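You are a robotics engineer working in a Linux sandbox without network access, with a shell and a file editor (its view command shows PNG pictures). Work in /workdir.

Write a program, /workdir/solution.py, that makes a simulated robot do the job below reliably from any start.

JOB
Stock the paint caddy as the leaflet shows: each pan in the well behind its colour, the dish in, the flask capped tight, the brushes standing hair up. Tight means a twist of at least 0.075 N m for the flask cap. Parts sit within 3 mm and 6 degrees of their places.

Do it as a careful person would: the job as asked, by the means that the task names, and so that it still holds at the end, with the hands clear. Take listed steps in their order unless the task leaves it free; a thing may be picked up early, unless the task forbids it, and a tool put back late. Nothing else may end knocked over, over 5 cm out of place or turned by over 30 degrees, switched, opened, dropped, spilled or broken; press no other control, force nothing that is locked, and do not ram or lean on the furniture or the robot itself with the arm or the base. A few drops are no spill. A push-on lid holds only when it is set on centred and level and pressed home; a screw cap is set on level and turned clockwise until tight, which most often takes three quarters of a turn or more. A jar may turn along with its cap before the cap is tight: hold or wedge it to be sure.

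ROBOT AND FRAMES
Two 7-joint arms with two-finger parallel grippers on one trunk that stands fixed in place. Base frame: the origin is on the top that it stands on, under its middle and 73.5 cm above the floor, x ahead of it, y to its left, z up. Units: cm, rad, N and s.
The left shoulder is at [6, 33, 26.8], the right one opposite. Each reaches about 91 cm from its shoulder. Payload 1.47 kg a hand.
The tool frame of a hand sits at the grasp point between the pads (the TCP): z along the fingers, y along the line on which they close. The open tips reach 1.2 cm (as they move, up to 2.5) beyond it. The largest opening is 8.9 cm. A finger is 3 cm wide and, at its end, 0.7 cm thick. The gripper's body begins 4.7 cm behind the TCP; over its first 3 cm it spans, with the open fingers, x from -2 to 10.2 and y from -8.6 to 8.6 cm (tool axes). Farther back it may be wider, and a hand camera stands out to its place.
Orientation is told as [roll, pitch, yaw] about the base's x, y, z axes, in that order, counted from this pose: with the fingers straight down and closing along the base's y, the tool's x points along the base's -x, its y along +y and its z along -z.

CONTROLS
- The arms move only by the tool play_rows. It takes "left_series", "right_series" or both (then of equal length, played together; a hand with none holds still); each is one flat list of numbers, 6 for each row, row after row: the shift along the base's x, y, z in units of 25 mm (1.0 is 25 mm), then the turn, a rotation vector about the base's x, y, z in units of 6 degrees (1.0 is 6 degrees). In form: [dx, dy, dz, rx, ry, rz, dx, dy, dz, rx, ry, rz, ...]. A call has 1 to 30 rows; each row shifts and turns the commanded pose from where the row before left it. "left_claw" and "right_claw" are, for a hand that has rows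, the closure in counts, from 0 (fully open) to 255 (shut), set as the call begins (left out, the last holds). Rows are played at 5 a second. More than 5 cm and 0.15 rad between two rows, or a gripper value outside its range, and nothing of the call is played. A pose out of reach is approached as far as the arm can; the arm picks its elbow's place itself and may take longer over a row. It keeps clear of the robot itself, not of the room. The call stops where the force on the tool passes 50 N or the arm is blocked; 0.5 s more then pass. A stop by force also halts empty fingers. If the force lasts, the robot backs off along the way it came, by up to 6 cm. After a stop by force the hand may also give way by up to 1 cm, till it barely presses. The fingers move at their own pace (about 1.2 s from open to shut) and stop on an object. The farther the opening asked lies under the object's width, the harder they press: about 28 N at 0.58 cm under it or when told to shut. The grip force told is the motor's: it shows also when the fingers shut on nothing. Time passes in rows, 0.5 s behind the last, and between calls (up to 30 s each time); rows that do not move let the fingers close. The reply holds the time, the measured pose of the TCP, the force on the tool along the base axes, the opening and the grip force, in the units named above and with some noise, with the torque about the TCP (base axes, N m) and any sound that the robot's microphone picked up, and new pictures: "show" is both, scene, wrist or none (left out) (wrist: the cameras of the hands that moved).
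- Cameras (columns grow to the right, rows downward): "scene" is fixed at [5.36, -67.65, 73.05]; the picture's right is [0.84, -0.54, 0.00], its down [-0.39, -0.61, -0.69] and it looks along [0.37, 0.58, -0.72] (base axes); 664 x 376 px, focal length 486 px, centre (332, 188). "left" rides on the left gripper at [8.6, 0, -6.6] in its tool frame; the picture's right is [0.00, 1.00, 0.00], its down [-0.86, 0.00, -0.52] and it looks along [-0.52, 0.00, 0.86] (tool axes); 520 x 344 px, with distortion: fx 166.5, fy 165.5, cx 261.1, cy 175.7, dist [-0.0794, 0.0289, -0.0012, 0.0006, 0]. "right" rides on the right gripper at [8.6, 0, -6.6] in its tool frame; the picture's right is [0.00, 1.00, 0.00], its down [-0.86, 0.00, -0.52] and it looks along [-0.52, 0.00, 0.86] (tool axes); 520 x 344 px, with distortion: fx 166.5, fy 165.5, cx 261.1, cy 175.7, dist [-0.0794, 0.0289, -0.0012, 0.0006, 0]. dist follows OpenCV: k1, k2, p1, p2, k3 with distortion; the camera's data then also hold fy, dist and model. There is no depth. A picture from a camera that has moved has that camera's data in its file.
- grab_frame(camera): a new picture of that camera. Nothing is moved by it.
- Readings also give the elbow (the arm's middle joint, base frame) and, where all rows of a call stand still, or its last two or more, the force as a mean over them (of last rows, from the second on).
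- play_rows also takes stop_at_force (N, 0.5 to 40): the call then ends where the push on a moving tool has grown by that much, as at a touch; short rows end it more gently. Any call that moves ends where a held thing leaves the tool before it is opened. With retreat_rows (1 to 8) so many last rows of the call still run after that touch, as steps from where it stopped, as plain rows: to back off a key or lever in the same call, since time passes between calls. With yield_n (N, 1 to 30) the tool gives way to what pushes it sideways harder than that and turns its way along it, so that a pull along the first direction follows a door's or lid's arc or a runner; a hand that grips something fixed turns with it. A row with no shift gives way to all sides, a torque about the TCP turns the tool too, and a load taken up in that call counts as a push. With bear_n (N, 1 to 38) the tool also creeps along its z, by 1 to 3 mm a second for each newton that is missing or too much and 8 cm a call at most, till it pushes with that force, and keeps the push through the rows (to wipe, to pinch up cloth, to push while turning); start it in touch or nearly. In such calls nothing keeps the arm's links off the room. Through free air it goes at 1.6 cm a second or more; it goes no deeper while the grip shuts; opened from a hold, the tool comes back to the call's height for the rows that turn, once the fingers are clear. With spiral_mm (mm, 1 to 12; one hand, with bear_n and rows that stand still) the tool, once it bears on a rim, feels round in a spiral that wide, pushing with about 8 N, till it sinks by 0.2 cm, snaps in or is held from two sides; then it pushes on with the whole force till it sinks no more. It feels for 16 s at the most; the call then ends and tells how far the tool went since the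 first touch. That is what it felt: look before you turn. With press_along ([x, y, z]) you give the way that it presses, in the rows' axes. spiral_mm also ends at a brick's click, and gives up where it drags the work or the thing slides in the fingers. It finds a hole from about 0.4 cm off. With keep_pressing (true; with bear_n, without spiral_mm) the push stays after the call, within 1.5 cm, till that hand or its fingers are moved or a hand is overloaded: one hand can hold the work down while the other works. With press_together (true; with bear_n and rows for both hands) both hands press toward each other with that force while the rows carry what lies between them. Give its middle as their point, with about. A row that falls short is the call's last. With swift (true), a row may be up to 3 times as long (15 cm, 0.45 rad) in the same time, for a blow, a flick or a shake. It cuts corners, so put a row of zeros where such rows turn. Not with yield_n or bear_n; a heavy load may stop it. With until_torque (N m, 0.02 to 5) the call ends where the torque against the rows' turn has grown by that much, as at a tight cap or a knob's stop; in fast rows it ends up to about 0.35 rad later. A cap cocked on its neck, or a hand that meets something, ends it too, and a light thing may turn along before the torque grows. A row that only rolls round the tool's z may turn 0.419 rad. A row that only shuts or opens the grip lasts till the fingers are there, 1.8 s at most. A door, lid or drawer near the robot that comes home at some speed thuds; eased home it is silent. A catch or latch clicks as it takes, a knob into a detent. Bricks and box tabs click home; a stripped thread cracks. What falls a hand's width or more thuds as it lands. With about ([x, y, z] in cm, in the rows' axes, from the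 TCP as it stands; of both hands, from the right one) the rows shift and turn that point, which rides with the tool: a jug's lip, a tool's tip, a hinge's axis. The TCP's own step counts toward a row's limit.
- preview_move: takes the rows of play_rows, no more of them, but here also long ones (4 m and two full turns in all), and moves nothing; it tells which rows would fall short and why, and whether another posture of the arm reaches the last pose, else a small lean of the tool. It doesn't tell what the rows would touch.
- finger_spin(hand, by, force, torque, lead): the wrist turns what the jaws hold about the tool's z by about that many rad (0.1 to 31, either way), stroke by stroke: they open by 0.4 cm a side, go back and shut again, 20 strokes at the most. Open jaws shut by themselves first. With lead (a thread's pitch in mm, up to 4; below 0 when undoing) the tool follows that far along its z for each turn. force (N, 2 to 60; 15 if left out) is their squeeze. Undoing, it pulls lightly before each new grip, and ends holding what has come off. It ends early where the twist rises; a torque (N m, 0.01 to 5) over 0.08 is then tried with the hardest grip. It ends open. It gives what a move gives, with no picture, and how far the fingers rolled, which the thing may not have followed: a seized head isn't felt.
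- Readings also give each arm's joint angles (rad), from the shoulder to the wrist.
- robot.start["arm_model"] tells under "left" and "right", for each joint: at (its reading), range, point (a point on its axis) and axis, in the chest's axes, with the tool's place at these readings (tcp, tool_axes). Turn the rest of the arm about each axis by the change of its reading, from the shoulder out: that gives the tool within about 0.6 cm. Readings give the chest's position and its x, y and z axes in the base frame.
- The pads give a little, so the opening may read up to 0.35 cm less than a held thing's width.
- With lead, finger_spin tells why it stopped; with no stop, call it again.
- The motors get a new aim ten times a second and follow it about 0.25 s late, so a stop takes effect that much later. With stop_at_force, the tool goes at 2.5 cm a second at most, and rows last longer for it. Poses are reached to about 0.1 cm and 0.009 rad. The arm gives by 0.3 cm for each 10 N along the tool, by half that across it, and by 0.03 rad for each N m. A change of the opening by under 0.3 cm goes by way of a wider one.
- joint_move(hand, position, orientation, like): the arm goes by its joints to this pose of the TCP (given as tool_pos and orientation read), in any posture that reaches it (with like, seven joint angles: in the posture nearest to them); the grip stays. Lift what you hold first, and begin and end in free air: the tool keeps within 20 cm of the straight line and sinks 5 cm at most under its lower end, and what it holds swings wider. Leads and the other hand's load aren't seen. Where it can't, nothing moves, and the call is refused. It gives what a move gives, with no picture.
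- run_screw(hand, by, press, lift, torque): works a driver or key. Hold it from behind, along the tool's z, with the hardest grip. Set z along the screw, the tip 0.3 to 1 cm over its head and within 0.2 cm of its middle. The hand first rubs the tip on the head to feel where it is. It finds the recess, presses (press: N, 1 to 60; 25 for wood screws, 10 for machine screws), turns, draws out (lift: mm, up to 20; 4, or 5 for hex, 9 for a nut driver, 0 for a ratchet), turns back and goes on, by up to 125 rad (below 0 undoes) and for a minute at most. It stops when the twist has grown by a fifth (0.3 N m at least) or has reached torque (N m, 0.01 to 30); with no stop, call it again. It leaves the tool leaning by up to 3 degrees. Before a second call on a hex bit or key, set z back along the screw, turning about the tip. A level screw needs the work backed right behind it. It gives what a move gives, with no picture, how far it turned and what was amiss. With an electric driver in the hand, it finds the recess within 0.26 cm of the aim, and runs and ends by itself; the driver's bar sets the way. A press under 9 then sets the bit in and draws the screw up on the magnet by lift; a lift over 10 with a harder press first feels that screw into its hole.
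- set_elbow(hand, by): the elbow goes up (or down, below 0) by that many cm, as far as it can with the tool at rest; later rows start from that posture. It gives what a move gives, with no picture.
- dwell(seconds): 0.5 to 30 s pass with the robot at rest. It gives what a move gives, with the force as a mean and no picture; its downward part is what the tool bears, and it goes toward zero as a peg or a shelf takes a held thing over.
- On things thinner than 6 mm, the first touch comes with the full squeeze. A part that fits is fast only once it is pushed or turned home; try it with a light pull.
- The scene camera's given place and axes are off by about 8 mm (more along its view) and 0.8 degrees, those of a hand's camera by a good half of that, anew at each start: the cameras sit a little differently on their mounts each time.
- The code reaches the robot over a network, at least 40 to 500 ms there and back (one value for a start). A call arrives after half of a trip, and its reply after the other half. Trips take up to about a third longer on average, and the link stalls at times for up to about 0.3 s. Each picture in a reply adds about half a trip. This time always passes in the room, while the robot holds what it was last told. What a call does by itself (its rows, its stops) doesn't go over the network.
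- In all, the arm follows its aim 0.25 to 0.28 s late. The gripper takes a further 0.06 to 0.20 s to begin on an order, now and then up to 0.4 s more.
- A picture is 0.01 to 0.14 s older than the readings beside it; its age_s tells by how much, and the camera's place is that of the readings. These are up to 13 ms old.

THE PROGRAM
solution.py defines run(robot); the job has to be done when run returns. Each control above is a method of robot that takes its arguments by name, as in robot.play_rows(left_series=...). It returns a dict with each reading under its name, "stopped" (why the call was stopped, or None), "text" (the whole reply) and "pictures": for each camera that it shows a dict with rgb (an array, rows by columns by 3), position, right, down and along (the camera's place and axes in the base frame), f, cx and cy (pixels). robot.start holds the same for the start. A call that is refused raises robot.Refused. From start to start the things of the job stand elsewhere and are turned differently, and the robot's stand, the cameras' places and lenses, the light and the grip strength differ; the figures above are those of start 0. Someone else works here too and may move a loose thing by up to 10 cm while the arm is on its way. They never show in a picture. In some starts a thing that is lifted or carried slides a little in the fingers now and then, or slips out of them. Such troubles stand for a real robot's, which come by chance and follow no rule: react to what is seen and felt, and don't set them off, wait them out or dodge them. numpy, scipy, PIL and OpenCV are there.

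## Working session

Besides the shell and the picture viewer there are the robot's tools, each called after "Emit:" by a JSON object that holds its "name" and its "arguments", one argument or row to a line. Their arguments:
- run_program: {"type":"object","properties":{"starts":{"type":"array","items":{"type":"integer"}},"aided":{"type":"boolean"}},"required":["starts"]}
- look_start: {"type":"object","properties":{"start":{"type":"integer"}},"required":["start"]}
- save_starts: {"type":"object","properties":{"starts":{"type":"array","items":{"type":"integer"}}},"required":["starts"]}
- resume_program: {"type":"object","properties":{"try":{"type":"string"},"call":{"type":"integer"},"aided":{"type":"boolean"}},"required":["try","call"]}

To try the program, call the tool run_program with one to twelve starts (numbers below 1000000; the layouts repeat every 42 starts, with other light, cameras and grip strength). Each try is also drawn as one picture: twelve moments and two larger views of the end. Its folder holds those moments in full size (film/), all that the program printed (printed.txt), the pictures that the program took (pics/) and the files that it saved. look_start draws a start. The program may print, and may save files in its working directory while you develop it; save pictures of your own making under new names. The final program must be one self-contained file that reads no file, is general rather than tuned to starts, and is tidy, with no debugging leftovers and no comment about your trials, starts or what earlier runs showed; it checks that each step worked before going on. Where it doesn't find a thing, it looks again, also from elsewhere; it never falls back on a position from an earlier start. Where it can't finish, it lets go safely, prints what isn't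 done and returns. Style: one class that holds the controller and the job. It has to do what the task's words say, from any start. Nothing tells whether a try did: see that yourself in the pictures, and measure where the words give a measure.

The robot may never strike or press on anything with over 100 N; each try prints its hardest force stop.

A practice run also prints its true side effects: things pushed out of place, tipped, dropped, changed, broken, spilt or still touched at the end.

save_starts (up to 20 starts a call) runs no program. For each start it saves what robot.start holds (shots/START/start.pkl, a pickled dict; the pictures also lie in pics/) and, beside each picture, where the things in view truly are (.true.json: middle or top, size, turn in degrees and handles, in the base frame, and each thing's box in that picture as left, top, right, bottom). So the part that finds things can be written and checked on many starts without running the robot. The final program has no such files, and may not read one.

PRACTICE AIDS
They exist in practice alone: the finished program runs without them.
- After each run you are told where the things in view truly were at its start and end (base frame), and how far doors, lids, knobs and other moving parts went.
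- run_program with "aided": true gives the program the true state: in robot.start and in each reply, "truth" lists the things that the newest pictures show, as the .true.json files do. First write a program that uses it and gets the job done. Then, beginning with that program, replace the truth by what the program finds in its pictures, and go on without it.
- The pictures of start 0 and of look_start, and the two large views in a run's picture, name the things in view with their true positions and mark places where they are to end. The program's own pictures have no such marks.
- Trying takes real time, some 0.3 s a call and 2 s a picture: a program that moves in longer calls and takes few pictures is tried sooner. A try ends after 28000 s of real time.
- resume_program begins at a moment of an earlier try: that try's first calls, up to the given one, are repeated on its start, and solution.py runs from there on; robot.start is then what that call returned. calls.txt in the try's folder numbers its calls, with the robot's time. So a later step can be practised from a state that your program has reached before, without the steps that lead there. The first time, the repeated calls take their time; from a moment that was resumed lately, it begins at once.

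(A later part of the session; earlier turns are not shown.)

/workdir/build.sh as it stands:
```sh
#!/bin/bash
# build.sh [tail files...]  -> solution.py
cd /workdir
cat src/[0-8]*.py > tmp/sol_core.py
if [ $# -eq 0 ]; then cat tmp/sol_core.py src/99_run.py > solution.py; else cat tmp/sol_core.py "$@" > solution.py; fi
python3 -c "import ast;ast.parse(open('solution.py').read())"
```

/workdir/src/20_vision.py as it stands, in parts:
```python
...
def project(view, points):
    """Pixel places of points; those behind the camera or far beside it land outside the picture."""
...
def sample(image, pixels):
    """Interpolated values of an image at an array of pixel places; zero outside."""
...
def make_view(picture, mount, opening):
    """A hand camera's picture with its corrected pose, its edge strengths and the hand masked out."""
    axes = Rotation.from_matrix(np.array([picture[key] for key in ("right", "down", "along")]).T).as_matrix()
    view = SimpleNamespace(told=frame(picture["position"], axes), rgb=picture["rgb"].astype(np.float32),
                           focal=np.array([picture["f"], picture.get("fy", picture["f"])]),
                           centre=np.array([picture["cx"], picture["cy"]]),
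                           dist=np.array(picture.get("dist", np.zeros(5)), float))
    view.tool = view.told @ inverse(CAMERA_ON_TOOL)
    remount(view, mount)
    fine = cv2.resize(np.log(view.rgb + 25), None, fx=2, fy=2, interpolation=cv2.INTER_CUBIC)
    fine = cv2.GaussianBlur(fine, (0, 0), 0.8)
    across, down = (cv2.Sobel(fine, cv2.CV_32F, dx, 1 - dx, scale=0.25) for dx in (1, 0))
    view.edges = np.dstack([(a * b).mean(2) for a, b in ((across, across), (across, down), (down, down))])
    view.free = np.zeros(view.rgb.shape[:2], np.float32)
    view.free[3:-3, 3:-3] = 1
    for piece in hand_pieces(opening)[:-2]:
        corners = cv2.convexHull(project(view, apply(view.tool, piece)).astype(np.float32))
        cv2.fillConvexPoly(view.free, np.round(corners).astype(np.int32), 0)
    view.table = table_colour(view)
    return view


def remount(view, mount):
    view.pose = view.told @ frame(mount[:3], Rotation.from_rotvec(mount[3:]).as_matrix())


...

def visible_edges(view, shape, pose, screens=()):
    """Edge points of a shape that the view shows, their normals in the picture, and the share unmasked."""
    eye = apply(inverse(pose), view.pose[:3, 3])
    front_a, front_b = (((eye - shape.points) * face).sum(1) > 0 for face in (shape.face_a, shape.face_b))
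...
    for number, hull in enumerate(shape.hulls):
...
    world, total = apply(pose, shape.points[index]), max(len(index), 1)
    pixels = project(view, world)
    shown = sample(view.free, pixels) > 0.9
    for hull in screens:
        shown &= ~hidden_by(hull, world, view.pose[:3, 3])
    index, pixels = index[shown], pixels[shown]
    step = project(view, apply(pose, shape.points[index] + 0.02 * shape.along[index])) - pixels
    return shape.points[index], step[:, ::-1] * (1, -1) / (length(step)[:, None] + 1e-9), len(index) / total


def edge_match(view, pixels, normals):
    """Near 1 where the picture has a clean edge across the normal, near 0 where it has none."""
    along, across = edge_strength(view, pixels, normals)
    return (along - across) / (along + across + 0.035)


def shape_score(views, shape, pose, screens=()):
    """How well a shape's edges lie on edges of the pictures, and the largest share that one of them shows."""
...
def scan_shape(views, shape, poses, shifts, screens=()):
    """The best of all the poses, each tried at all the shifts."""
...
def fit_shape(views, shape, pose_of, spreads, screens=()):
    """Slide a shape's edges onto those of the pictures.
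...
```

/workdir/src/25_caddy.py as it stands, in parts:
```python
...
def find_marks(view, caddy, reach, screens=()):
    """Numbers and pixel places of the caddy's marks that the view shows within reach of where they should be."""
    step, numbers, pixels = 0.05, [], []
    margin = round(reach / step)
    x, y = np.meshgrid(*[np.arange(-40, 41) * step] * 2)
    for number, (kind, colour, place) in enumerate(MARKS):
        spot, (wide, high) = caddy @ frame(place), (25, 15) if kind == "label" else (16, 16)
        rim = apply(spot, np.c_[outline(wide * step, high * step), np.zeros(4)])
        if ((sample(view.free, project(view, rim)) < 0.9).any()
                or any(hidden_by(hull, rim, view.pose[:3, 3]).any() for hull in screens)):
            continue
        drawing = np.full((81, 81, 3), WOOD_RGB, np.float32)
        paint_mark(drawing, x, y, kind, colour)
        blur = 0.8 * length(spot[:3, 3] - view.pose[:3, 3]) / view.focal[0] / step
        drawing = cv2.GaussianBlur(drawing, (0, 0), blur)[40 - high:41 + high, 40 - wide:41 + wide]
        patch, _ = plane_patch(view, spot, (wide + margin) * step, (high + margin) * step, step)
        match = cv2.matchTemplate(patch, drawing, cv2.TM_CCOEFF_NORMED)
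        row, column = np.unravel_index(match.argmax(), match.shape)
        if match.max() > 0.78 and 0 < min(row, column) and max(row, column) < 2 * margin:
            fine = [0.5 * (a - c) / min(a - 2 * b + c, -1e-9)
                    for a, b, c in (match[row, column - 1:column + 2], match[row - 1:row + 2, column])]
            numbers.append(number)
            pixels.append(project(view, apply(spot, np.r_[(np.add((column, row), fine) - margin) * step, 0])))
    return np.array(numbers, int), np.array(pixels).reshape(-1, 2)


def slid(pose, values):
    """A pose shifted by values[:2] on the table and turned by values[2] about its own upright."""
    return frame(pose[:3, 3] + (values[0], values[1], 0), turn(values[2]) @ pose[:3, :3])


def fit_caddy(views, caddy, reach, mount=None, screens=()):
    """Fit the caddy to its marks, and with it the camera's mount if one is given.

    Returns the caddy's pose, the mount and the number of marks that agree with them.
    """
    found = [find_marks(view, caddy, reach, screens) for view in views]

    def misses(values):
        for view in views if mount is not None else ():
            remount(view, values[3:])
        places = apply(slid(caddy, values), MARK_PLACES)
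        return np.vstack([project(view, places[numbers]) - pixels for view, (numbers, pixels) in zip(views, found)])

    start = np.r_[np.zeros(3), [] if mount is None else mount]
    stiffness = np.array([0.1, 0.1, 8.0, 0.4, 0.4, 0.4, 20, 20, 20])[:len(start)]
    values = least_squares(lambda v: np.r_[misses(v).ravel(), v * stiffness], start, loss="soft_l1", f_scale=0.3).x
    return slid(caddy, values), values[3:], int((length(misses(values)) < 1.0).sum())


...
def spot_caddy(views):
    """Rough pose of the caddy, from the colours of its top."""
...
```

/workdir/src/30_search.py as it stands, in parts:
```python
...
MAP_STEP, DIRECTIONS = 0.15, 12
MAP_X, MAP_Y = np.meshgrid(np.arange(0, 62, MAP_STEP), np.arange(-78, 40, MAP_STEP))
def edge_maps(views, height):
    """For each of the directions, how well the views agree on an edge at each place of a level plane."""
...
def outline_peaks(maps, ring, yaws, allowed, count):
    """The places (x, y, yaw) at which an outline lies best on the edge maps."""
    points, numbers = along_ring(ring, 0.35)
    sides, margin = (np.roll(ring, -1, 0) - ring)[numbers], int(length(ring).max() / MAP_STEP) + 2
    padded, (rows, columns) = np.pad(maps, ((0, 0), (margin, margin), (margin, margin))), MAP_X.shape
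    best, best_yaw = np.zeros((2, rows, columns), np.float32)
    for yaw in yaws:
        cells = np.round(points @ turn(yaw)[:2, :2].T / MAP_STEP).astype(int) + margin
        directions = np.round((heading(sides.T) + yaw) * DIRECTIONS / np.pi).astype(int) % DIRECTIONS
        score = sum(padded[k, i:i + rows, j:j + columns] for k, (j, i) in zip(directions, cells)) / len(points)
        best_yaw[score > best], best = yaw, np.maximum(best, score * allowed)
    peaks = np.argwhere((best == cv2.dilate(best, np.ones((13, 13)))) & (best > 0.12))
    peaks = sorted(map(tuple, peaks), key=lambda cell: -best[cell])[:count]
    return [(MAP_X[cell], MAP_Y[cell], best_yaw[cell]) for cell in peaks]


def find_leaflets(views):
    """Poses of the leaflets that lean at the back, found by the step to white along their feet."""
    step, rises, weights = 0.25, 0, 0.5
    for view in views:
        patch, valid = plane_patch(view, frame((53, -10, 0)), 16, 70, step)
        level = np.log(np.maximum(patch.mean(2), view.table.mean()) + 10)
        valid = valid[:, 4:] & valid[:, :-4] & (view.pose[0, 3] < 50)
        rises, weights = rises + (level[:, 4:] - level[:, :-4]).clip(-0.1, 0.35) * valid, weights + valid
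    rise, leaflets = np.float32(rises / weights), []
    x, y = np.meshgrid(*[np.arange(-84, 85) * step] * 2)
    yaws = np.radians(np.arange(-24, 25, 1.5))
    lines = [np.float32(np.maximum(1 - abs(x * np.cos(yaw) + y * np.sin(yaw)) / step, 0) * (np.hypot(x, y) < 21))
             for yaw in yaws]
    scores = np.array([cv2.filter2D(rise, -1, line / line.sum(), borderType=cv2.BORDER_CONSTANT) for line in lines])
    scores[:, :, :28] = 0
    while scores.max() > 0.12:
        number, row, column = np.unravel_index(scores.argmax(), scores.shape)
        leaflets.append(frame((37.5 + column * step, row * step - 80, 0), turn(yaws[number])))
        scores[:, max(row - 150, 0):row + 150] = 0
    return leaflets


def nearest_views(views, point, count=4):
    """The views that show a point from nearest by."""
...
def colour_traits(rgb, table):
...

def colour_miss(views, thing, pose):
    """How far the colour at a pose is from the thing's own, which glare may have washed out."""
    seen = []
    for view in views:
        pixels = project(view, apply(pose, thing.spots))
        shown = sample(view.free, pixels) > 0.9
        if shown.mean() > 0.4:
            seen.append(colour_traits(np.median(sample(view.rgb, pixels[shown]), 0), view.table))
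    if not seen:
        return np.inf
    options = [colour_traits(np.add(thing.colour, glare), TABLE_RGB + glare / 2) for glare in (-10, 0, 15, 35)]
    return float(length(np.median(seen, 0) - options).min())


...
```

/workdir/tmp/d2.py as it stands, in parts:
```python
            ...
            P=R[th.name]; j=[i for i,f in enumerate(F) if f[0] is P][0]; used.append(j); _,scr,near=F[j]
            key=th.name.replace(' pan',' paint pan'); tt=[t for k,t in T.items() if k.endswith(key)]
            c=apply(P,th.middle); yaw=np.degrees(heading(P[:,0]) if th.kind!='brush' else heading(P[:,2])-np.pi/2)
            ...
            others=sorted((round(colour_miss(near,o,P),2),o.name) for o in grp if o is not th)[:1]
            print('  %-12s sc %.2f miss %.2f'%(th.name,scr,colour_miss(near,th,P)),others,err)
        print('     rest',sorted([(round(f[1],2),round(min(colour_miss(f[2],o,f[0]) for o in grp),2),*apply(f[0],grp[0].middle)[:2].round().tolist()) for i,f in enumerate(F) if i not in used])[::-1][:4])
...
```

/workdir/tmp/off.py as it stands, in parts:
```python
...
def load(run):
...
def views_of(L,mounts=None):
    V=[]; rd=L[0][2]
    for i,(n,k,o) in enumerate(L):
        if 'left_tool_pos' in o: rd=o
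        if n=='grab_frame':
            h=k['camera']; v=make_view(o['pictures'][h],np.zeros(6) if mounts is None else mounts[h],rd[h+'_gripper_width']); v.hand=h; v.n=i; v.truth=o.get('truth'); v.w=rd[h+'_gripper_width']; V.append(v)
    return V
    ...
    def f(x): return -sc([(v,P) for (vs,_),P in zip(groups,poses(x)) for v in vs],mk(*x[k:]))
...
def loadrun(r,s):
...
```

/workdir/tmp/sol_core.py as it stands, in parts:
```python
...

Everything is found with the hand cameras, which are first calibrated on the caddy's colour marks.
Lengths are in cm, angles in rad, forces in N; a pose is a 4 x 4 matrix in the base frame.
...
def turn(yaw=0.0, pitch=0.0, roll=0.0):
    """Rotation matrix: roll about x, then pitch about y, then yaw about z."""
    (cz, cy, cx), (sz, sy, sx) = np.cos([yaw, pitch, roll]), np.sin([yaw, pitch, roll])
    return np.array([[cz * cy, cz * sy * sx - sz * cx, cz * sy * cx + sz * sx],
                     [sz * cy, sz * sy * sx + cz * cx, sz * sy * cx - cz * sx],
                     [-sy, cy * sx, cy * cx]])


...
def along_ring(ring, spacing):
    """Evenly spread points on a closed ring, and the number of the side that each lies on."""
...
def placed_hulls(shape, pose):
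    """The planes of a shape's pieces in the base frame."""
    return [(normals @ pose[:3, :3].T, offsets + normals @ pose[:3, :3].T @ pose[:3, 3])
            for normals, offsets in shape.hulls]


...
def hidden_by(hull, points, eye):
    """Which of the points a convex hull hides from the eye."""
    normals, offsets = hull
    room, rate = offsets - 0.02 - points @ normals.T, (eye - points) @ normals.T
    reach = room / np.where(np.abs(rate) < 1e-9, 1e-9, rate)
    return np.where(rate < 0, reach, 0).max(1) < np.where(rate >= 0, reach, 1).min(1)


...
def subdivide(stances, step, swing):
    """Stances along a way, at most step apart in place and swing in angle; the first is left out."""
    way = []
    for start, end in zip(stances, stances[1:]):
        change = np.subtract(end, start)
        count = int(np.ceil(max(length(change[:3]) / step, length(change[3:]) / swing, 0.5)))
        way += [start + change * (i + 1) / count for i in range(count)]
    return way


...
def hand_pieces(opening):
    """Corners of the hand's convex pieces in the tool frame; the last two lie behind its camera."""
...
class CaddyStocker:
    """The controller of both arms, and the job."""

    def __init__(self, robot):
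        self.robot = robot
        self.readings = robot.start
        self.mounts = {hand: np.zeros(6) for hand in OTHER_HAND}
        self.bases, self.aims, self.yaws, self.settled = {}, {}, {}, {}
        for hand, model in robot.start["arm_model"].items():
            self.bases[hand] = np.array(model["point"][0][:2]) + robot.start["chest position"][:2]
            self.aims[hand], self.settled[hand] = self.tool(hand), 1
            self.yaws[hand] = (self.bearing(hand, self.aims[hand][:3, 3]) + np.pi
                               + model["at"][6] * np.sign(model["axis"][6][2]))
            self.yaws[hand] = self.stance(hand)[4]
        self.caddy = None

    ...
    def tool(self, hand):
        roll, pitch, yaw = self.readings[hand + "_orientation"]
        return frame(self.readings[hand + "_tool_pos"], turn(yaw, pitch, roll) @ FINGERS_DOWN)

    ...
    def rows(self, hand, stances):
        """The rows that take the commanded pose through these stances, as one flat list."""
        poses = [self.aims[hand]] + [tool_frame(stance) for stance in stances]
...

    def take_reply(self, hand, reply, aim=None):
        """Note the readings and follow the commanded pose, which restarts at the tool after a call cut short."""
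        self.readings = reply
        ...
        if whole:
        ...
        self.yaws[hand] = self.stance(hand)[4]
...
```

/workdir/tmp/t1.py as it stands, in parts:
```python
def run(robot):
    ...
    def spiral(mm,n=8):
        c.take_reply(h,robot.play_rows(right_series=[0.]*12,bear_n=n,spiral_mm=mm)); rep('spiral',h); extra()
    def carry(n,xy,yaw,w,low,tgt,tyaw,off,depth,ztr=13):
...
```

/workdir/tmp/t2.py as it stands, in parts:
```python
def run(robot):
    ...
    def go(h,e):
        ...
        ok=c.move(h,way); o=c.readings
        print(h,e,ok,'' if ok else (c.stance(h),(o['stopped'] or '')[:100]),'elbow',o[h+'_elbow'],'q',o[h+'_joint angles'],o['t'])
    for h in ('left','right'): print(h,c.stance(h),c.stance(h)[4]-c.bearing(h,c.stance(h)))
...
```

```bash
cd /workdir && cp -r src tmp/src_v1 && cat > src/00_head.py <<'E'
"""Stock the paint caddy in the leaflet's order: pans, dish, flask, cap, brushes.

Everything is found with the hand cameras, which are first calibrated on the caddy's colour marks.
Lengths are in cm, angles in rad, forces in N. A pose is a 4 x 4 matrix in the base frame. A stance
(x, y, z, pitch, yaw) is a pose of the tool in which the jaws close level.
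"""
import functools
import itertools
from types import SimpleNamespace

import cv2
import numpy as np
from scipy.optimize import least_squares, linear_sum_assignment
from scipy.spatial.transform import Rotation
E
cat > src/10_geom.py <<'E'

# ---------------------------------------------------------------- geometry

FINGERS_DOWN = np.diag([-1.0, 1.0, -1.0])


def turn(yaw=0.0, pitch=0.0, roll=0.0):
    """Rotation matrix: roll about x, then pitch about y, then yaw about z."""
    (cz, cy, cx), (sz, sy, sx) = np.cos([yaw, pitch, roll]), np.sin([yaw, pitch, roll])
    return np.array([[cz * cy, cz * sy * sx - sz * cx, cz * sy * cx + sz * sx],
                     [sz * cy, sz * sy * sx + cz * cx, sz * sy * cx - cz * sx],
                     [-sy, cy * sx, cy * cx]])


def spun(spin):
    return cv2.Rodrigues(np.asarray(spin, float))[0]


def spin_of(axes):
    return Rotation.from_matrix(axes).as_rotvec()


def frame(origin=(0, 0, 0), axes=np.eye(3)):
    result = np.eye(4)
    result[:3, :3], result[:3, 3] = axes, origin
    return result


def inverse(pose):
    return frame(-pose[:3, 3] @ pose[:3, :3], pose[:3, :3].T)


def apply(pose, points):
    return np.asarray(points, float) @ pose[:3, :3].T + pose[:3, 3]


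def nudged(pose, pivot, values):
    """A pose shifted by values[:3] and turned by values[3:] about a point of its own, along the outer axes."""
    point = apply(pose, pivot)
    return frame(point + values[:3], spun(values[3:])) @ frame(-point) @ pose


def slid(pose, values):
    """A pose shifted by values[:2] on the table and turned by values[2] about the upright."""
    return nudged(pose, (0, 0, 0), np.array([values[0], values[1], 0, 0, 0, values[2]]))


def wrap(angle, period=2 * np.pi):
    return (angle + period / 2) % period - period / 2


def heading(vector):
    return np.arctan2(vector[1], vector[0])


def length(vector):
    return np.linalg.norm(vector, axis=-1)


def tool_frame(stance):
    return frame(stance[:3], turn(stance[4], stance[3]) @ FINGERS_DOWN)


def stance_of(pose):
    yaw = heading(pose[:3, 1]) - np.pi / 2
    fingers = pose[:3, 2] @ turn(yaw)
    return np.r_[pose[:3, 3], np.arctan2(-fingers[0], -fingers[2]), yaw]


def raised(stance, by):
    return stance + (0, 0, by, 0, 0)


def backed(stance, by):
    """A stance drawn back along its fingers."""
    return stance - np.r_[by * tool_frame(stance)[:3, 2], 0, 0]


def subdivide(stances, step, swing):
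    """Stances along a way, at most step apart in place and swing in angle; the first is left out."""
    way = []
    for start, end in zip(stances, stances[1:]):
        change = np.r_[(end - start)[:3], wrap((end - start)[3:])]
        count = int(np.ceil(max(length(change[:3]) / step, length(change[3:]) / swing, 0.5)))
        way += [start + change * (i + 1) / count for i in range(count)]
    return way


def outline(half_x, half_y, corner=0.0):
    """Anticlockwise outline of a rectangle with rounded corners."""
    steps = np.arange(7.5, 90, 15) if corner else [45.0]
    points = []
    for quarter, signs in enumerate([(1, 1), (-1, 1), (-1, -1), (1, -1)]):
        for angle in np.radians(90 * quarter + np.array(steps)):
            bulge = corner * 1.005 * np.array([np.cos(angle), np.sin(angle)])
            points.append(np.array([half_x - corner, half_y - corner]) * signs + bulge)
    return np.array(points)


def circle(radius):
    return outline(radius, radius, radius)


def block(ring, low, high):
    return [(ring, low, "sharp"), (ring, high, "sharp")]


def solid(*pieces, marks=(), spacing=0.3):
    """Edge model of a body made of convex pieces, each a rising list of levels (outline, z, rim).

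    A "sharp" rim shows whenever one of its faces does, a "soft" one only as a silhouette, None never.
    Marks are further outlines (outline, z) on a top face. The model holds points along the edges with
    the normals of the two faces that meet there, and each piece's planes and corners.
    """
    rows, hulls, corners, up = [], [], [], np.array([0.0, 0.0, 1.0])

    def add(start, end, face_a, face_b, soft):
        count, along = max(1, round(length(end - start) / spacing)), (end - start) / length(end - start)
        for share in (np.arange(count) + 0.5) / count:
            rows.append(np.concatenate([start + share * (end - start), along, face_a, face_b, (soft, len(hulls))]))

    for levels in pieces:
        rings = np.array([np.c_[ring, np.full(len(ring), z)] for ring, z, _ in levels])
        sides = np.cross(np.roll(rings, -1, 1)[:-1] - rings[:-1], rings[1:] - rings[:-1])
        sides /= length(sides)[..., None]
        faces = [-up + 0 * sides[0], *sides, up + 0 * sides[0]]
        for level, i in np.ndindex(rings.shape[:2]):
            if level:
                add(rings[level - 1, i], rings[level, i], faces[level][i - 1], faces[level][i], rings.shape[1] > 4)
            if levels[level][2]:
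                add(rings[level, i - 1], rings[level, i], faces[level][i - 1], faces[level + 1][i - 1],
                    levels[level][2] == "soft")
        offsets = np.r_[(sides * rings[:-1]).sum(2).ravel(), levels[-1][1], -levels[0][1]]
        hulls.append((np.vstack([*sides, up, -up]), offsets))
        corners.append(rings.reshape(-1, 3))
    for ring, z in marks:
        for i in range(len(ring)):
            add(np.r_[ring[i - 1], z], np.r_[ring[i], z], up, up, False)
    rows = np.array(rows)
    return SimpleNamespace(points=rows[:, :3], along=rows[:, 3:6], face_a=rows[:, 6:9], face_b=rows[:, 9:12],
                           soft=rows[:, 12] > 0, piece=rows[:, 13], hulls=hulls, piece_corners=corners,
                           corners=np.vstack(corners), top=pieces[0][-1][:2])


def placed_hulls(shape, pose):
    """The planes of a shape's pieces in the base frame."""
    return [(normals @ pose[:3, :3].T, offsets + normals @ pose[:3, :3].T @ pose[:3, 3])
            for normals, offsets in shape.hulls]


def hidden_by(hull, points, eye):
    """Which of the points a convex hull hides from the eye."""
    normals, offsets = hull
    room, rate = offsets - 0.02 - points @ normals.T, (eye - points) @ normals.T
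    reach = room / np.where(np.abs(rate) < 1e-9, 1e-9, rate)
    return np.where(rate < 0, reach, 0).max(1) < np.where(rate >= 0, reach, 1).min(1)


def gap_between(shape, pose, other, other_pose):
    """The distance between two shapes or somewhat less, up to 3 cm; below zero if they overlap."""
    gap = 3.0
    for outer, inner, change in ((shape, other, inverse(pose) @ other_pose), (other, shape, inverse(other_pose) @ pose)):
        points = apply(change, np.vstack([inner.corners, inner.points]))
        for (normals, offsets), corners in zip(outer.hulls, outer.piece_corners):
            near = points[((points > corners.min(0) - gap) & (points < corners.max(0) + gap)).all(1)]
            if len(near):
                gap = min(gap, (near @ normals.T - offsets).max(1).min())
            if gap < 0:
                return gap
    return gap
E
cat > src/12_robot.py <<'E'


# ---------------------------------------------------------------- the robot

HANDS = ("right", "left")
CAMERA_ON_TOOL = frame((8.63, 0, -6.6), turn(0, -0.5425) @ turn(np.pi / 2))
FULL_OPENING, OPENING_PER_COUNT = 8.89, 0.0349
COLUMN = solid(block(circle(7.1), 0, 32), spacing=2.0)
POLE = solid(block(outline(9, 8), 0, 14), spacing=1.0)
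TRANSIT_HEIGHTS = {"right": 13.0, "left": 19.0}

# Stances about an arm's own base: radius, bearing, z, pitch and yaw counted from the bearing.
PARKS = {"right": (32, -0.95, 28, 0, 2.0), "left": (30, 0.0, 27, 0, 1.6)}
SURVEYS = {"right": [(29, bearing, 16, 0.45, 0.8) for bearing in (-1.05, -0.45, 0.15, 0.75)]
           + [(42, bearing, 16, 0.4, 1.5) for bearing in (1.0, 0.55, 0.05, -0.45)],
           "left": [(44, -1.0, 19, 0.45, 1.0), (42, -0.5, 19, 0.4, 1.5), (33, -0.4, 19, 0.45, 0.8), (42, 0, 19, 0.4, 1.5)]}


def tip_reach(opening):
    """How far the finger tips stand beyond the TCP; they swing forward as they close."""
    return np.sqrt(5.5 ** 2 - (opening / 2 - 0.9) ** 2) - 3.0


@functools.lru_cache(maxsize=None)
def hand_shape(opening):
    """The hand in the tool's frame; its last two pieces lie behind its camera."""
    def piece(*levels):
        return [(outline(np.ptp(xs) / 2, np.ptp(ys) / 2) + (np.mean(xs), np.mean(ys)), z, "sharp") for xs, ys, z in levels]

    tip, gap, wide, pieces = tip_reach(opening), opening / 2, (-1.55, 1.55), []
    for side in (-1, 1):
        end, finger, heel, knuckle = side * np.array([(gap, gap + 0.75), (gap, gap + 1.2), (gap, gap + 1.6),
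                                                      (min(gap, 1.5), gap + 4.6)])
        pieces += [piece((wide, end, tip - 1.0), (wide, end, tip)),
                   piece((wide, finger, tip - 4.0), (wide, finger, tip - 1.0)),
                   piece((wide, knuckle, tip - 7.5), (wide, heel, tip - 4.0))]
    return solid(*pieces, piece(((-2.1, 2.1), (-5.8, 5.8), -7.5), ((-2.1, 2.1), (-5.3, 5.3), -4.4)),
                 piece(((2.0, 11.0), (-2.4, 2.4), -9.5), ((7.0, 10.3), (-2.4, 2.4), -5.6)),
                 piece(((-5.0, 5.0), (-5.0, 5.0), -30.0), ((-3.0, 3.0), (-5.5, 5.5), -7.5)), spacing=0.8)


def grasp_stance(point, pitch, yaw, width, lead):
    """The stance with its lowest finger corner level with the point and the tips' middle lead beyond it."""
    reach = tip_reach(width)
    offset = (reach * np.sin(pitch) - lead, 0, reach * np.cos(pitch) + 1.5 * abs(np.sin(pitch)))
    return np.r_[point + turn(yaw) @ offset, pitch, yaw]


def arm_chain(arm, angles):
    """The tool's pose at these joint angles, and how each joint moves and turns it."""
    pose, points, axes = arm.chest, [], []
    for point, axis, change in zip(arm.points, arm.axes, angles - arm.angles):
        points.append(apply(pose, point))
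        axes.append(pose[:3, :3] @ axis)
        pose = pose @ frame(point, spun(axis * change)) @ frame(-point)
    pose = pose @ arm.tool
    return pose, np.hstack([np.cross(axes, pose[:3, 3] - points), axes]).T


def upright_posture(arm, stance):
    """Joint angles that reach a stance with the elbow straight up, or None."""
    bearing, target = heading(stance[:2] - arm.base), tool_frame(stance)
    angles = np.array([arm.side * bearing, -0.1, 0, 2.3, 0, 1.0, arm.side * wrap(np.pi + bearing - stance[4])])
    for _ in range(30):
        pose, effect = arm_chain(arm, angles)
        miss = np.r_[(target - pose)[:3, 3] / 25, spin_of(target[:3, :3] @ pose[:3, :3].T)]
        if length(miss) < 0.004:
            angles[6] = wrap(angles[6])
            inside = (angles > arm.limits[:, 0] + 0.08).all() and (angles < arm.limits[:, 1] - 0.08).all()
            return angles if inside and angles[3] > 0.8 and angles[5] > 0.2 else None
        effect[:3], effect[:, 2] = effect[:3] / 25, 0
        step = effect.T @ np.linalg.solve(effect @ effect.T + 1e-3 * np.eye(6), miss)
        angles += step * min(1, 0.3 / abs(step).max())
    return None
E
cat > src/15_model.py <<'E'


# ---------------------------------------------------------------- the things

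# Colours as they look beside the table's grey; the paints are in the leaflet's order.
TABLE_RGB = np.array([118.0, 121.0, 130.0])
WOOD_RGB, WHITE_RGB, CAP_RGB, HAIR_RGB = (200, 165, 118), (200, 201, 205), (55, 95, 190), (108, 72, 52)
PAINTS = {"blue": (52, 80, 184), "purple": (102, 52, 142), "pink": (225, 131, 177), "red": (190, 46, 48),
          "orange": (219, 116, 50), "yellow": (216, 190, 46), "black": (46, 46, 49), "grey": (128, 132, 139),
          "brown": (101, 64, 47), "beige": (207, 179, 135), "green": (53, 130, 55), "teal": (47, 148, 151)}
HANDLES = {"black": (50, 50, 53), "blue": (54, 70, 142), "red": (146, 48, 50)}

# The caddy in its own frame: x along the rows toward the dish, y toward the brush holes.
CADDY_TOP = 2.8
WELLS = {colour: (2.8 - 2.8 * (i % 6), 1.6 if i < 6 else -4.0) for i, colour in enumerate(PAINTS)}
DISH_PLACE, FLASK_PLACE = (9.1, -3.5), (9.1, 4.1)
HOLES = {"black": (1.5, 5.7), "blue": (-4.5, 5.7), "red": (-10.5, 5.7)}
BRUSH_RADII = {"black": 0.55, "blue": 0.45, "red": 0.35}
MARKS = ([("label", colour, (x, y - 2.45, CADDY_TOP)) for colour, (x, y) in WELLS.items()]
         + [("dot", colour, (x + 1.6, y, CADDY_TOP)) for colour, (x, y) in HOLES.items()]
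         + [("hole", colour, (x, y, CADDY_TOP)) for colour, (x, y) in HOLES.items()])
MARK_PLACES = np.array([place for _, _, place in MARKS])
REST_HEIGHT = 1.35

CADDY = solid(block(outline(13.5, 7.5), 0, CADDY_TOP),
              marks=[(circle(2.85) + DISH_PLACE, CADDY_TOP), (outline(1.75, 1.75) + FLASK_PLACE, CADDY_TOP)])
LEAFLET = solid([(outline(20, 21.5) + (20, 0), 0, "sharp"), (outline(12, 21.5) + (28, 0), 27.5, "sharp")], spacing=1.0)
PAN = solid([(outline(0.91, 1.51), 0.87, None), (outline(0.91, 1.51), 1.43, "sharp")], block(outline(0.98, 1.57), 0, 0.87))
DISH = solid([(circle(2.75), 0, None), (circle(2.84), 1.68, "sharp")], marks=[(circle(2.5), 1.68)])
FLASK = solid(block(outline(1.69, 1.69, 0.39), 0, 4.68), [(circle(1.11), 4.68, None), (circle(1.11), 6.17, "sharp")],
              marks=[(circle(0.86), 6.17)])
CAP = solid(block(circle(1.4), 0, 1.4))


def brush_shape(radius):
    """A brush standing on its round end: handle, ferrule and hair."""
    end = [(circle(radius * np.sin(angle)), radius * (1 - np.cos(angle)), "soft") for angle in (0.4, 0.8, 1.2, 1.57)]
    return solid(end + [(circle(radius), 11.5, "sharp")],
                 [(circle(radius), 11.5, None), (circle(0.8 * radius), 14.0, "sharp")],
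                 [(circle(0.8 * radius), 14.0, None), (circle(0.8 * radius), 14.6, None), (circle(0.05), 16.0, None)])


def list_things():
    """The things of the job in the leaflet's order.

    Each has its seat in the caddy's frame, the height of the rim that it passes on its way there, its
    width in the jaws, the height on it down to which the finger tips may reach, the number of turns in
    which it looks the same (24 if round), and patches of points with the colour that they show.
    """
    def thing(name, shape, seat, rim, width, tips, turns, *patches):
        return SimpleNamespace(name=name, kind=name.split()[-1], shape=shape, seat=frame(seat), rim=rim, width=width,
                               tips=tips, turns=turns, patches=patches, pose=None, done=False,
                               middle=np.array([0, 0, shape.corners[:, 2].max() / 2]))

    def patch(half_x, half_y, z):
        return [(x * half_x, y * half_y, z) for x in (-1, 0, 1) for y in (-1, -0.5, 0, 0.5, 1)]

    pans = [thing(colour + " pan", PAN, (*well, 2.2), CADDY_TOP, 3.2, 0.75, 2, (patch(0.5, 1.0, 1.43), PAINTS[colour]))
            for colour, well in WELLS.items()]
    brushes = [thing(colour + " brush", brush_shape(BRUSH_RADII[colour]), (*hole, 0.6), CADDY_TOP,
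                     2 * BRUSH_RADII[colour], None, 24, ([(0, 0, z) for z in range(3, 12)], HANDLES[colour]),
                     ([(0, 0, z) for z in (14.3, 14.5, 14.7)], HAIR_RGB)) for colour, hole in HOLES.items()]
    return [*pans,
            thing("dish", DISH, (*DISH_PLACE, 2.2), CADDY_TOP, 5.55, 0.9, 24, (patch(1.2, 1.2, 0.8), WHITE_RGB)),
            thing("flask", FLASK, (*FLASK_PLACE, 1.2), CADDY_TOP, 3.4, 2.6, 4,
                  ([(*corner, 4.68) for corner in outline(1.2, 1.2)], WHITE_RGB)),
            thing("cap", CAP, (*FLASK_PLACE, 6.2), 7.4, 2.85, 0.3, 24, (patch(0.6, 0.6, 1.4), CAP_RGB)),
            *brushes]
E
python3 - <<'E'
p='/workdir/src/20_vision.py'; s=open(p).read()
s=s.replace('''    for piece in hand_pieces(opening)[:-2]:
''','''    hand = hand_shape(round(opening, 1))
    view.screens = placed_hulls(hand, view.tool)[:-2]
    for piece in hand.piece_corners[:-2]:
''')
s=s.replace("Rotation.from_rotvec(mount[3:]).as_matrix()","spun(mount[3:])")
a=s.index('def visible_edges'); b=s.index('def edge_match')
s=s[:a]+'''def in_sight(view, points, screens=()):
    """Which of the points lie in the picture and behind neither the hand nor one of the screens."""
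    pixels = project(view, points)
    shown = ((pixels > 3) & (pixels < np.subtract(view.free.shape[::-1], 4))).all(1)
    for hull in (*view.screens, *screens):
        shown[shown] = ~hidden_by(hull, points[shown], view.pose[:3, 3])
    return shown


def visible_edges(view, shape, pose, screens=()):
    """Edge points of a shape that the view shows, their normals in the picture, and the share in sight."""
    eye = apply(inverse(pose), view.pose[:3, 3])
    front_a, front_b = (((eye - shape.points) * face).sum(1) > 0 for face in (shape.face_a, shape.face_b))
    index = np.flatnonzero(np.where(shape.soft, front_a ^ front_b, front_a | front_b))
    for number, hull in enumerate(shape.hulls):
        index = index[(shape.piece[index] == number) | ~hidden_by(hull, shape.points[index], eye)]
    total, index = max(len(index), 1), index[in_sight(view, apply(pose, shape.points[index]), screens)]
    start, end = (project(view, apply(pose, shape.points[index] + by * shape.along[index])) for by in (0, 0.02))
    return shape.points[index], (end - start)[:, ::-1] * (1, -1) / (length(end - start)[:, None] + 1e-9), len(index) / total


'''+s[b:]
open(p,'w').write(s)
p='/workdir/src/25_caddy.py'; s=open(p).read()
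a=s.index('def slid'); b=s.index('def fit_caddy'); s=s[:a]+s[b:]
s=s.replace('''        if ((sample(view.free, project(view, rim)) < 0.9).any()
                or any(hidden_by(hull, rim, view.pose[:3, 3]).any() for hull in screens)):
''','''        if not in_sight(view, rim, screens).all():
''')
open(p,'w').write(s)
p='/workdir/src/30_search.py'; s=open(p).read()
s=s.replace('''    points, numbers = along_ring(ring, 0.35)
    sides, margin = (np.roll(ring, -1, 0) - ring)[numbers], int(length(ring).max() / MAP_STEP) + 2
''','''    flat, margin = solid(block(ring, 0, 0.1)), int(length(ring).max() / MAP_STEP) + 2
    points, sides = (values[flat.points[:, 2] == 0, :2] for values in (flat.points, flat.along))
''')
a=s.index('def colour_miss')
s=s[:a]+'''def colour_miss(views, thing, pose, screens=()):
    """How far the colours at a pose are from the thing's own, which glare may have washed out."""
    misses = []
    for points, colour in thing.patches:
        seen, points = [], apply(pose, points)
        for view in views:
            shown = in_sight(view, points, screens)
            if shown.mean() > 0.3:
                seen.append(colour_traits(np.median(sample(view.rgb, project(view, points[shown])), 0), view.table))
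        options = [colour_traits(np.add(colour, glare), TABLE_RGB + glare / 2) for glare in (-15, 0, 15, 35)]
        if seen:
            misses.append(length(np.median(seen, 0) - options).min())
    return np.mean(misses) if misses else 9.0


def refine(views, thing, pose, screens=(), rise=1e-3, lean=1e-3):
    """A thing's pose fitted to the views; rise and lean tell how unsure its height and its tilt are."""
    return fit_shape(views, thing.shape, lambda values: nudged(pose, thing.middle, values),
                     (0.5, 0.5, rise, lean, lean, 0.2), screens)


def candidates(views, thing, floor, allowed):
    """Poses at which something shaped like the thing lies on a level floor, each with its score and views."""
    brush, found = thing.kind == "brush", []
    ring, height = (outline(5.75, thing.width / 2), thing.width / 2) if brush else thing.shape.top
    yaws = np.arange(0, np.pi, 0.04) if brush else np.arange(0, 2 * np.pi / thing.turns - 1e-6, np.pi / DIRECTIONS)
    count = 20 if thing.kind in ("pan", "brush") else 4
    for x, y, yaw in outline_peaks(edge_maps(views, floor + height), ring, yaws, allowed, count):
        near = nearest_views(views, np.array([x, y, floor]))
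        pose = frame((x, y, floor), turn(yaw))
        if brush:
            poses = [pose @ frame((0, 0, height), turn(half, np.pi / 2)) @ frame((0, 0, -5.75)) for half in (0, np.pi)]
            pose = min((scan_shape(near, thing.shape, [one], np.arange(-3, 3.1, 0.15)[:, None] * one[:3, 2])
                        for one in poses), key=lambda one: colour_miss(near, thing, one))
        if len(near) > 1 and (not brush or colour_miss(near, thing, pose) < 0.5):
            pose = refine(near, thing, pose, rise=0.3 if brush else 1e-3)
            found.append((pose, shape_score(near, thing.shape, pose)[0], near))
    return found


def identify(views, things, floor, allowed, caddy):
    """Poses, by name, of those of the things that lie on a level floor; they all have one shape."""
    found = candidates(views, things[0], floor, allowed)
    costs = np.full((len(things), len(found) + len(things)), -0.02)
    for (i, thing), (j, (pose, score, near)) in itertools.product(enumerate(things), enumerate(found)):
        remoteness = max(length(pose[:2, 3] - caddy[:2, 3]) - 40, 0)
        costs[i, j] = 0.7 * colour_miss(near, thing, pose) - score + 0.01 * remoteness + 0.15
    return {things[i].name: found[j][0] for i, j in zip(*linear_sum_assignment(costs)) if j < len(found)}
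'''
open(p,'w').write(s)
E
cat > src/40_ctrl.py <<'E'


# ---------------------------------------------------------------- the controller and the job

class CaddyStocker:
    """The controller of both arms, and the job."""

    def __init__(self, robot):
        self.robot, self.readings = robot, robot.start
        chest = frame(robot.start["chest position"], np.transpose(robot.start["chest axes"]))
        self.arms = {hand: SimpleNamespace(
            chest=chest, base=apply(chest, model["point"][0])[:2], side=np.sign(model["axis"][0][2]),
            points=np.array(model["point"]), axes=model["axis"] / length(model["axis"])[:, None],
            angles=np.array(model["at"]), limits=np.array(model["range"]),
            tool=frame(model["tcp"], np.transpose(model["tool_axes"])),
            mount=np.zeros(6), aim=self.tool(hand), settled=1, load=None, hold=None)
            for hand, model in robot.start["arm_model"].items()}
        self.things, self.caddy, self.leaflets = list_things(), None, []
        self.table_points, self.unreachable = [], []

    # ------------------------------------------------------------ moving

    def tool(self, hand):
        roll, pitch, yaw = self.readings[hand + "_orientation"]
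        return frame(self.readings[hand + "_tool_pos"], turn(yaw, pitch, roll) @ FINGERS_DOWN)

    def opening(self, hand):
        return self.readings[hand + "_gripper_width"]

    def stance(self, hand):
        return stance_of(self.arms[hand].aim)

    def polar(self, hand, stance):
        """A stance counted about the arm's base."""
        offset = stance[:2] - self.arms[hand].base
        return np.r_[length(offset), heading(offset), stance[2:4], (stance[4] - heading(offset)) % (2 * np.pi)]

    def from_polar(self, hand, polar):
        radius, bearing, z, pitch, yaw = polar
        return np.r_[self.arms[hand].base + radius * turn(bearing)[:2, 0], z, pitch, bearing + yaw]

    def rows(self, hand, stances):
        """The rows that take the commanded pose through these stances, as one flat list."""
        poses = [self.arms[hand].aim] + [tool_frame(stance) for stance in stances]
        return [float(value) for before, after in zip(poses, poses[1:]) for value in np.r_[
            (after - before)[:3, 3] / 2.5, np.degrees(spin_of(after[:3, :3] @ before[:3, :3].T)) / 6]]

    def take_reply(self, hand, reply, aim=None):
        """Note the readings and follow the commanded pose, which restarts at the tool after a call cut short."""
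        self.readings, arm = reply, self.arms[hand]
        tool, whole = self.tool(hand), aim is not None and not reply["stopped"]
        if whole:
            shift, spin = (tool - aim)[:3, 3], spin_of(tool[:3, :3] @ aim[:3, :3].T)
            whole = length(shift) < 0.5 and length(spin) < 0.03
        arm.settled = min(arm.settled + 1, 5) if whole else 1
        arm.aim = frame(aim[:3, 3] + shift / arm.settled, spun(spin / arm.settled) @ aim[:3, :3]) if whole else tool
        return whole

    def move(self, hand, stances, opening=None, step=3.0, **options):
        """Move straight through the stances; tells whether the hand got to the last one."""
        way = subdivide([self.stance(hand), *stances], step, 0.13)
        if opening is not None:
            options[hand + "_claw"] = int(np.clip(round((FULL_OPENING - opening) / OPENING_PER_COUNT), 0, 255))
        for first in range(0, len(way), 24):
            part = way[first:first + 24]
            reply = self.robot.play_rows(**{hand + "_series": self.rows(hand, part)}, **options)
            if not self.take_reply(hand, reply, tool_frame(part[-1])):
                return False
        return True

    def grip(self, hand, opening):
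        claw = int(np.clip(round((FULL_OPENING - opening) / OPENING_PER_COUNT), 0, 255))
        self.readings = self.robot.play_rows(**{hand + "_series": [0.0] * 12, hand + "_claw": claw})

    def holding(self, hand, width):
        return max(width - 0.45, width / 3) < self.opening(hand) < width + 0.25

    def obstacles(self, without=None):
        """Shapes and poses of all that is known to be in the way; the caddy may be all but touched from above."""
        fixed = [(COLUMN, frame((*arm.base, 0))) for arm in self.arms.values()] + [(POLE, frame((2, 0, 0)))]
        caddy = [] if self.caddy is None else [(CADDY, self.caddy @ frame((0, 0, -0.2)))]
        return (fixed + caddy + [(LEAFLET, pose) for pose in self.leaflets]
                + [(thing.shape, thing.pose) for thing in self.things if thing.pose is not None and thing is not without])

    def gap(self, pose, shape, without=None):
        """How much room a shape has at a pose."""
        corners = apply(pose, shape.corners)
        gap = corners[:, 2].min() + 0.2
        for other, other_pose in self.obstacles(without):
            bounds = apply(other_pose, other.corners)
            if (bounds.min(0) < corners.max(0) + 3).all() and (corners.min(0) < bounds.max(0) + 3).all() and gap > 0:
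                gap = min(gap, gap_between(shape, pose, other, other_pose))
        return gap

    def way_up(self, hand, stance, height):
        """The way from a stance up to a height and out to where the elbow can stand upright, and that posture."""
        rise = max(height - stance[2], 0)
        top = backed(stance, rise / np.cos(stance[3])) if abs(stance[3]) < 0.7 else raised(stance, rise)
        polar = self.polar(hand, top)
        for radius in np.arange(max(polar[0], 24), max(polar[0], 40) + 1, 2):
            gate = self.from_polar(hand, np.r_[radius, polar[1:]])
            angles = upright_posture(self.arms[hand], gate)
            if angles is not None:
                return [top, gate], angles
        return [top], None

    def swing_is_clear(self, hand, angles):
        """Whether the hand and its load have room while the joints turn to these angles."""
        arm, now = self.arms[hand], np.array(self.readings[hand + "_joint angles"])
        shapes = [(np.eye(4), hand_shape(round(self.opening(hand), 1)))] + ([(arm.hold, arm.load.shape)] if arm.load else [])
        return all(self.gap(arm_chain(arm, now + share * (angles - now))[0] @ hold, shape) > 1.2
                   for share in np.linspace(0.1, 0.9, 13) for hold, shape in shapes)

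    def travel(self, hand, target, opening=None):
        """Go up, across by the joints with the elbow upright, and down to the target."""
        for height in TRANSIT_HEIGHTS[hand] + np.arange(0, 19, 3):
            self.move(hand, self.way_up(hand, self.stance(hand), height)[0], opening)
            way, angles = self.way_up(hand, target, height)
            if angles is None:
                return False
            if self.swing_is_clear(hand, angles):
                break
        gate = way.pop()
        try:
            reply = self.robot.joint_move(hand=hand, position=gate[:3].tolist(), like=angles.tolist(),
                                          orientation=[0.0, float(gate[3]), float(wrap(gate[4]))])
        except self.robot.Refused:
            return False
        self.arms[hand].settled = 5
        if not self.take_reply(hand, reply, tool_frame(gate)) and reply["stopped"]:
            return False
        return length(gate - target) < 0.01 or self.move(hand, [*way, target])

    def park(self, hand):
        return self.travel(hand, self.from_polar(hand, PARKS[hand]), FULL_OPENING)

    def reaches(self, hand, stance):
        """Whether the arm gets to a stance: by its model with the elbow upright, else by the robot's preview."""
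        if any(other == hand and length((stance - failed)[:3]) < 3 and length(wrap((stance - failed)[3:])) < 0.1
               for other, failed in self.unreachable):
            return False
        way, angles = self.way_up(hand, stance, TRANSIT_HEIGHTS[hand])
        if angles is None:
            return False
        if upright_posture(self.arms[hand], stance) is not None:
            return True
        if self.polar(hand, stance)[0] > 32:
            return False
        out = self.way_up(hand, self.stance(hand), TRANSIT_HEIGHTS[hand])[0]
        across = np.linspace(self.polar(hand, out[-1]), self.polar(hand, way[-1]), 7)[1:-1]
        rows = self.rows(hand, [*out, *(self.from_polar(hand, polar) for polar in across), *way[::-1], stance])
        return "every row is in reach" in self.robot.preview_move(**{hand + "_series": rows})["text"]
E
cat > src/50_see.py <<'E'

    # ------------------------------------------------------------ seeing

    def look(self, hand):
        picture = self.robot.grab_frame(camera=hand)["pictures"][hand]
        return make_view(picture, self.arms[hand].mount, self.opening(hand))

    def look_from(self, hand, polars):
        views = []
        for polar in polars:
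            self.travel(hand, self.from_polar(hand, polar), FULL_OPENING)
            views.append(self.look(hand))
        return views

    def screens(self, without=None):
        """The hulls of the caddy and of the things, which may hide one another."""
        return placed_hulls(CADDY, self.caddy) + [
            hull for thing in self.things if thing.pose is not None and thing is not without
            for hull in placed_hulls(thing.shape, thing.pose)]

    def caddy_views(self, hand, lift=0.0):
        """Views of the caddy from four sides, at two slants."""
        radius, bearing = self.polar(hand, np.r_[self.caddy[:3, 3], 0, 0])[:2]
        polars = []
        for outward, across, z, pitch, yaw in ((3, -6, 14, 0, 4.8), (0, 0, 13, 0, 3.3), (1, 6, 12, 0.4, 1.7), (5, 0, 12, 0.45, 0.7)):
            reach = np.clip(radius + outward, 28, 52)
            polars.append((reach, bearing + across / reach, z + lift, pitch, yaw))
        return self.look_from(hand, polars)

    def calibrate(self, hand):
        """Fit the hand's camera and the caddy to the caddy's marks; returns the views, or None if they do not agree."""
        views, caddy, mount = self.caddy_views(hand), self.caddy, np.zeros(6)
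        for reach in (1.3, 0.6, 0.3):
            caddy, mount, agreeing = fit_caddy(views, caddy, reach, mount)
        if agreeing < 24:
            return None
        self.caddy, self.arms[hand].mount = caddy, mount
        return views

    def move_caddy(self, pose):
        for thing in self.things:
            if thing.done:
                thing.pose = pose @ inverse(self.caddy) @ thing.pose
        self.caddy = pose

    def track_caddy(self, view, screens):
        """Follow the caddy by its marks; tells whether it is still about where it was."""
        for reach in (0.4, 1.2):
            caddy, _, agreeing = fit_caddy([view], self.caddy, reach, screens=screens)
            if agreeing >= 5:
                self.move_caddy(caddy)
                return True
        return shape_score([view], CADDY, self.caddy, screens[1:])[0] > 0.25

    def find_things(self, views, things):
        """Place those of the things that the views show lying about."""
        ground, allowed = np.dstack([MAP_X, MAP_Y, 0 * MAP_X + 0.5]), np.ones(MAP_X.shape, bool)
        for shape, pose in self.obstacles()[:4 + len(self.leaflets)]:
            (normals, offsets), = placed_hulls(shape, pose)
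            allowed &= (ground @ normals.T - offsets).max(2) > 0
        for _, group in itertools.groupby(things, lambda thing: id(thing.shape)):
            group = list(group)
            found = identify(views, group, REST_HEIGHT if group[0].kind == "brush" else 0, allowed, self.caddy)
            for thing in group:
                thing.pose = found.get(thing.name)
                if thing.pose is not None:
                    self.table_points.append(thing.pose[:2, 3])

    def survey(self):
        """Find the caddy, calibrate both cameras on it and find the rest."""
        self.park("left")
        views = self.look_from("right", SURVEYS["right"])
        self.caddy = spot_caddy(views)
        close = self.calibrate("right")
        for view in views:
            remount(view, self.arms["right"].mount)
        self.leaflets = find_leaflets(views + close)
        self.park("right")
        views += close + self.calibrate("left") + self.look_from("left", SURVEYS["left"])
        self.park("left")
        self.leaflets = find_leaflets(views)
        self.find_things(views, self.things)

    def search(self, thing, attempt):
        """Look over the table again for all that is not stocked yet."""
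        hand = "right"
        views = self.look_from(hand, SURVEYS[hand])
        self.find_things(views, [other for other in self.things if not other.done and other.kind != "brush"])

    def find_again(self, view, thing):
        """The thing's pose in a view from close by, or None if it is no longer about where it was."""
        screens = self.screens(thing)
        shifts = np.array([(x, y, 0) for x in np.arange(-0.5, 0.6, 0.1) for y in np.arange(-0.5, 0.6, 0.1)])
        pose = refine([view], thing, scan_shape([view], thing.shape, [thing.pose], shifts, screens), screens)
        score = shape_score([view], thing.shape, pose, screens)[0]
        return pose if score > 0.27 and colour_miss([view], thing, pose, screens) < 0.5 else None

    def measure_hold(self, view, thing, hold):
        """Where the thing now sits between the jaws, in which it can slide and pivot."""
        def pose_of(values):
            return view.tool @ nudged(hold, thing.middle, np.array([values[0], 0, values[1], 0, values[2], 0]))

        return inverse(view.tool) @ fit_shape([view], thing.shape, pose_of, (0.2, 0.2, 0.1))

    def misplacement(self, views, thing, goal):
        """The thing's pose near a goal, and how far any corner of it is from where it should be."""
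        screens = self.screens(thing)
        pose = refine(views, thing, goal, screens, rise=0.15, lean=0.05)
        if shape_score(views, thing.shape, pose, screens)[0] < 0.25:
            return None, np.inf
        return pose, length(apply(pose, thing.shape.corners) - apply(goal, thing.shape.corners)).max()
E
cat > src/60_plan.py <<'E'

    # ------------------------------------------------------------ planning

    def grasps(self, thing, anyhow):
        """Ways to take hold of a thing as it lies; anyhow adds those that only do for shifting a pan."""
        middle, own_yaw = apply(thing.pose, thing.middle), heading(thing.pose[:3, 0])
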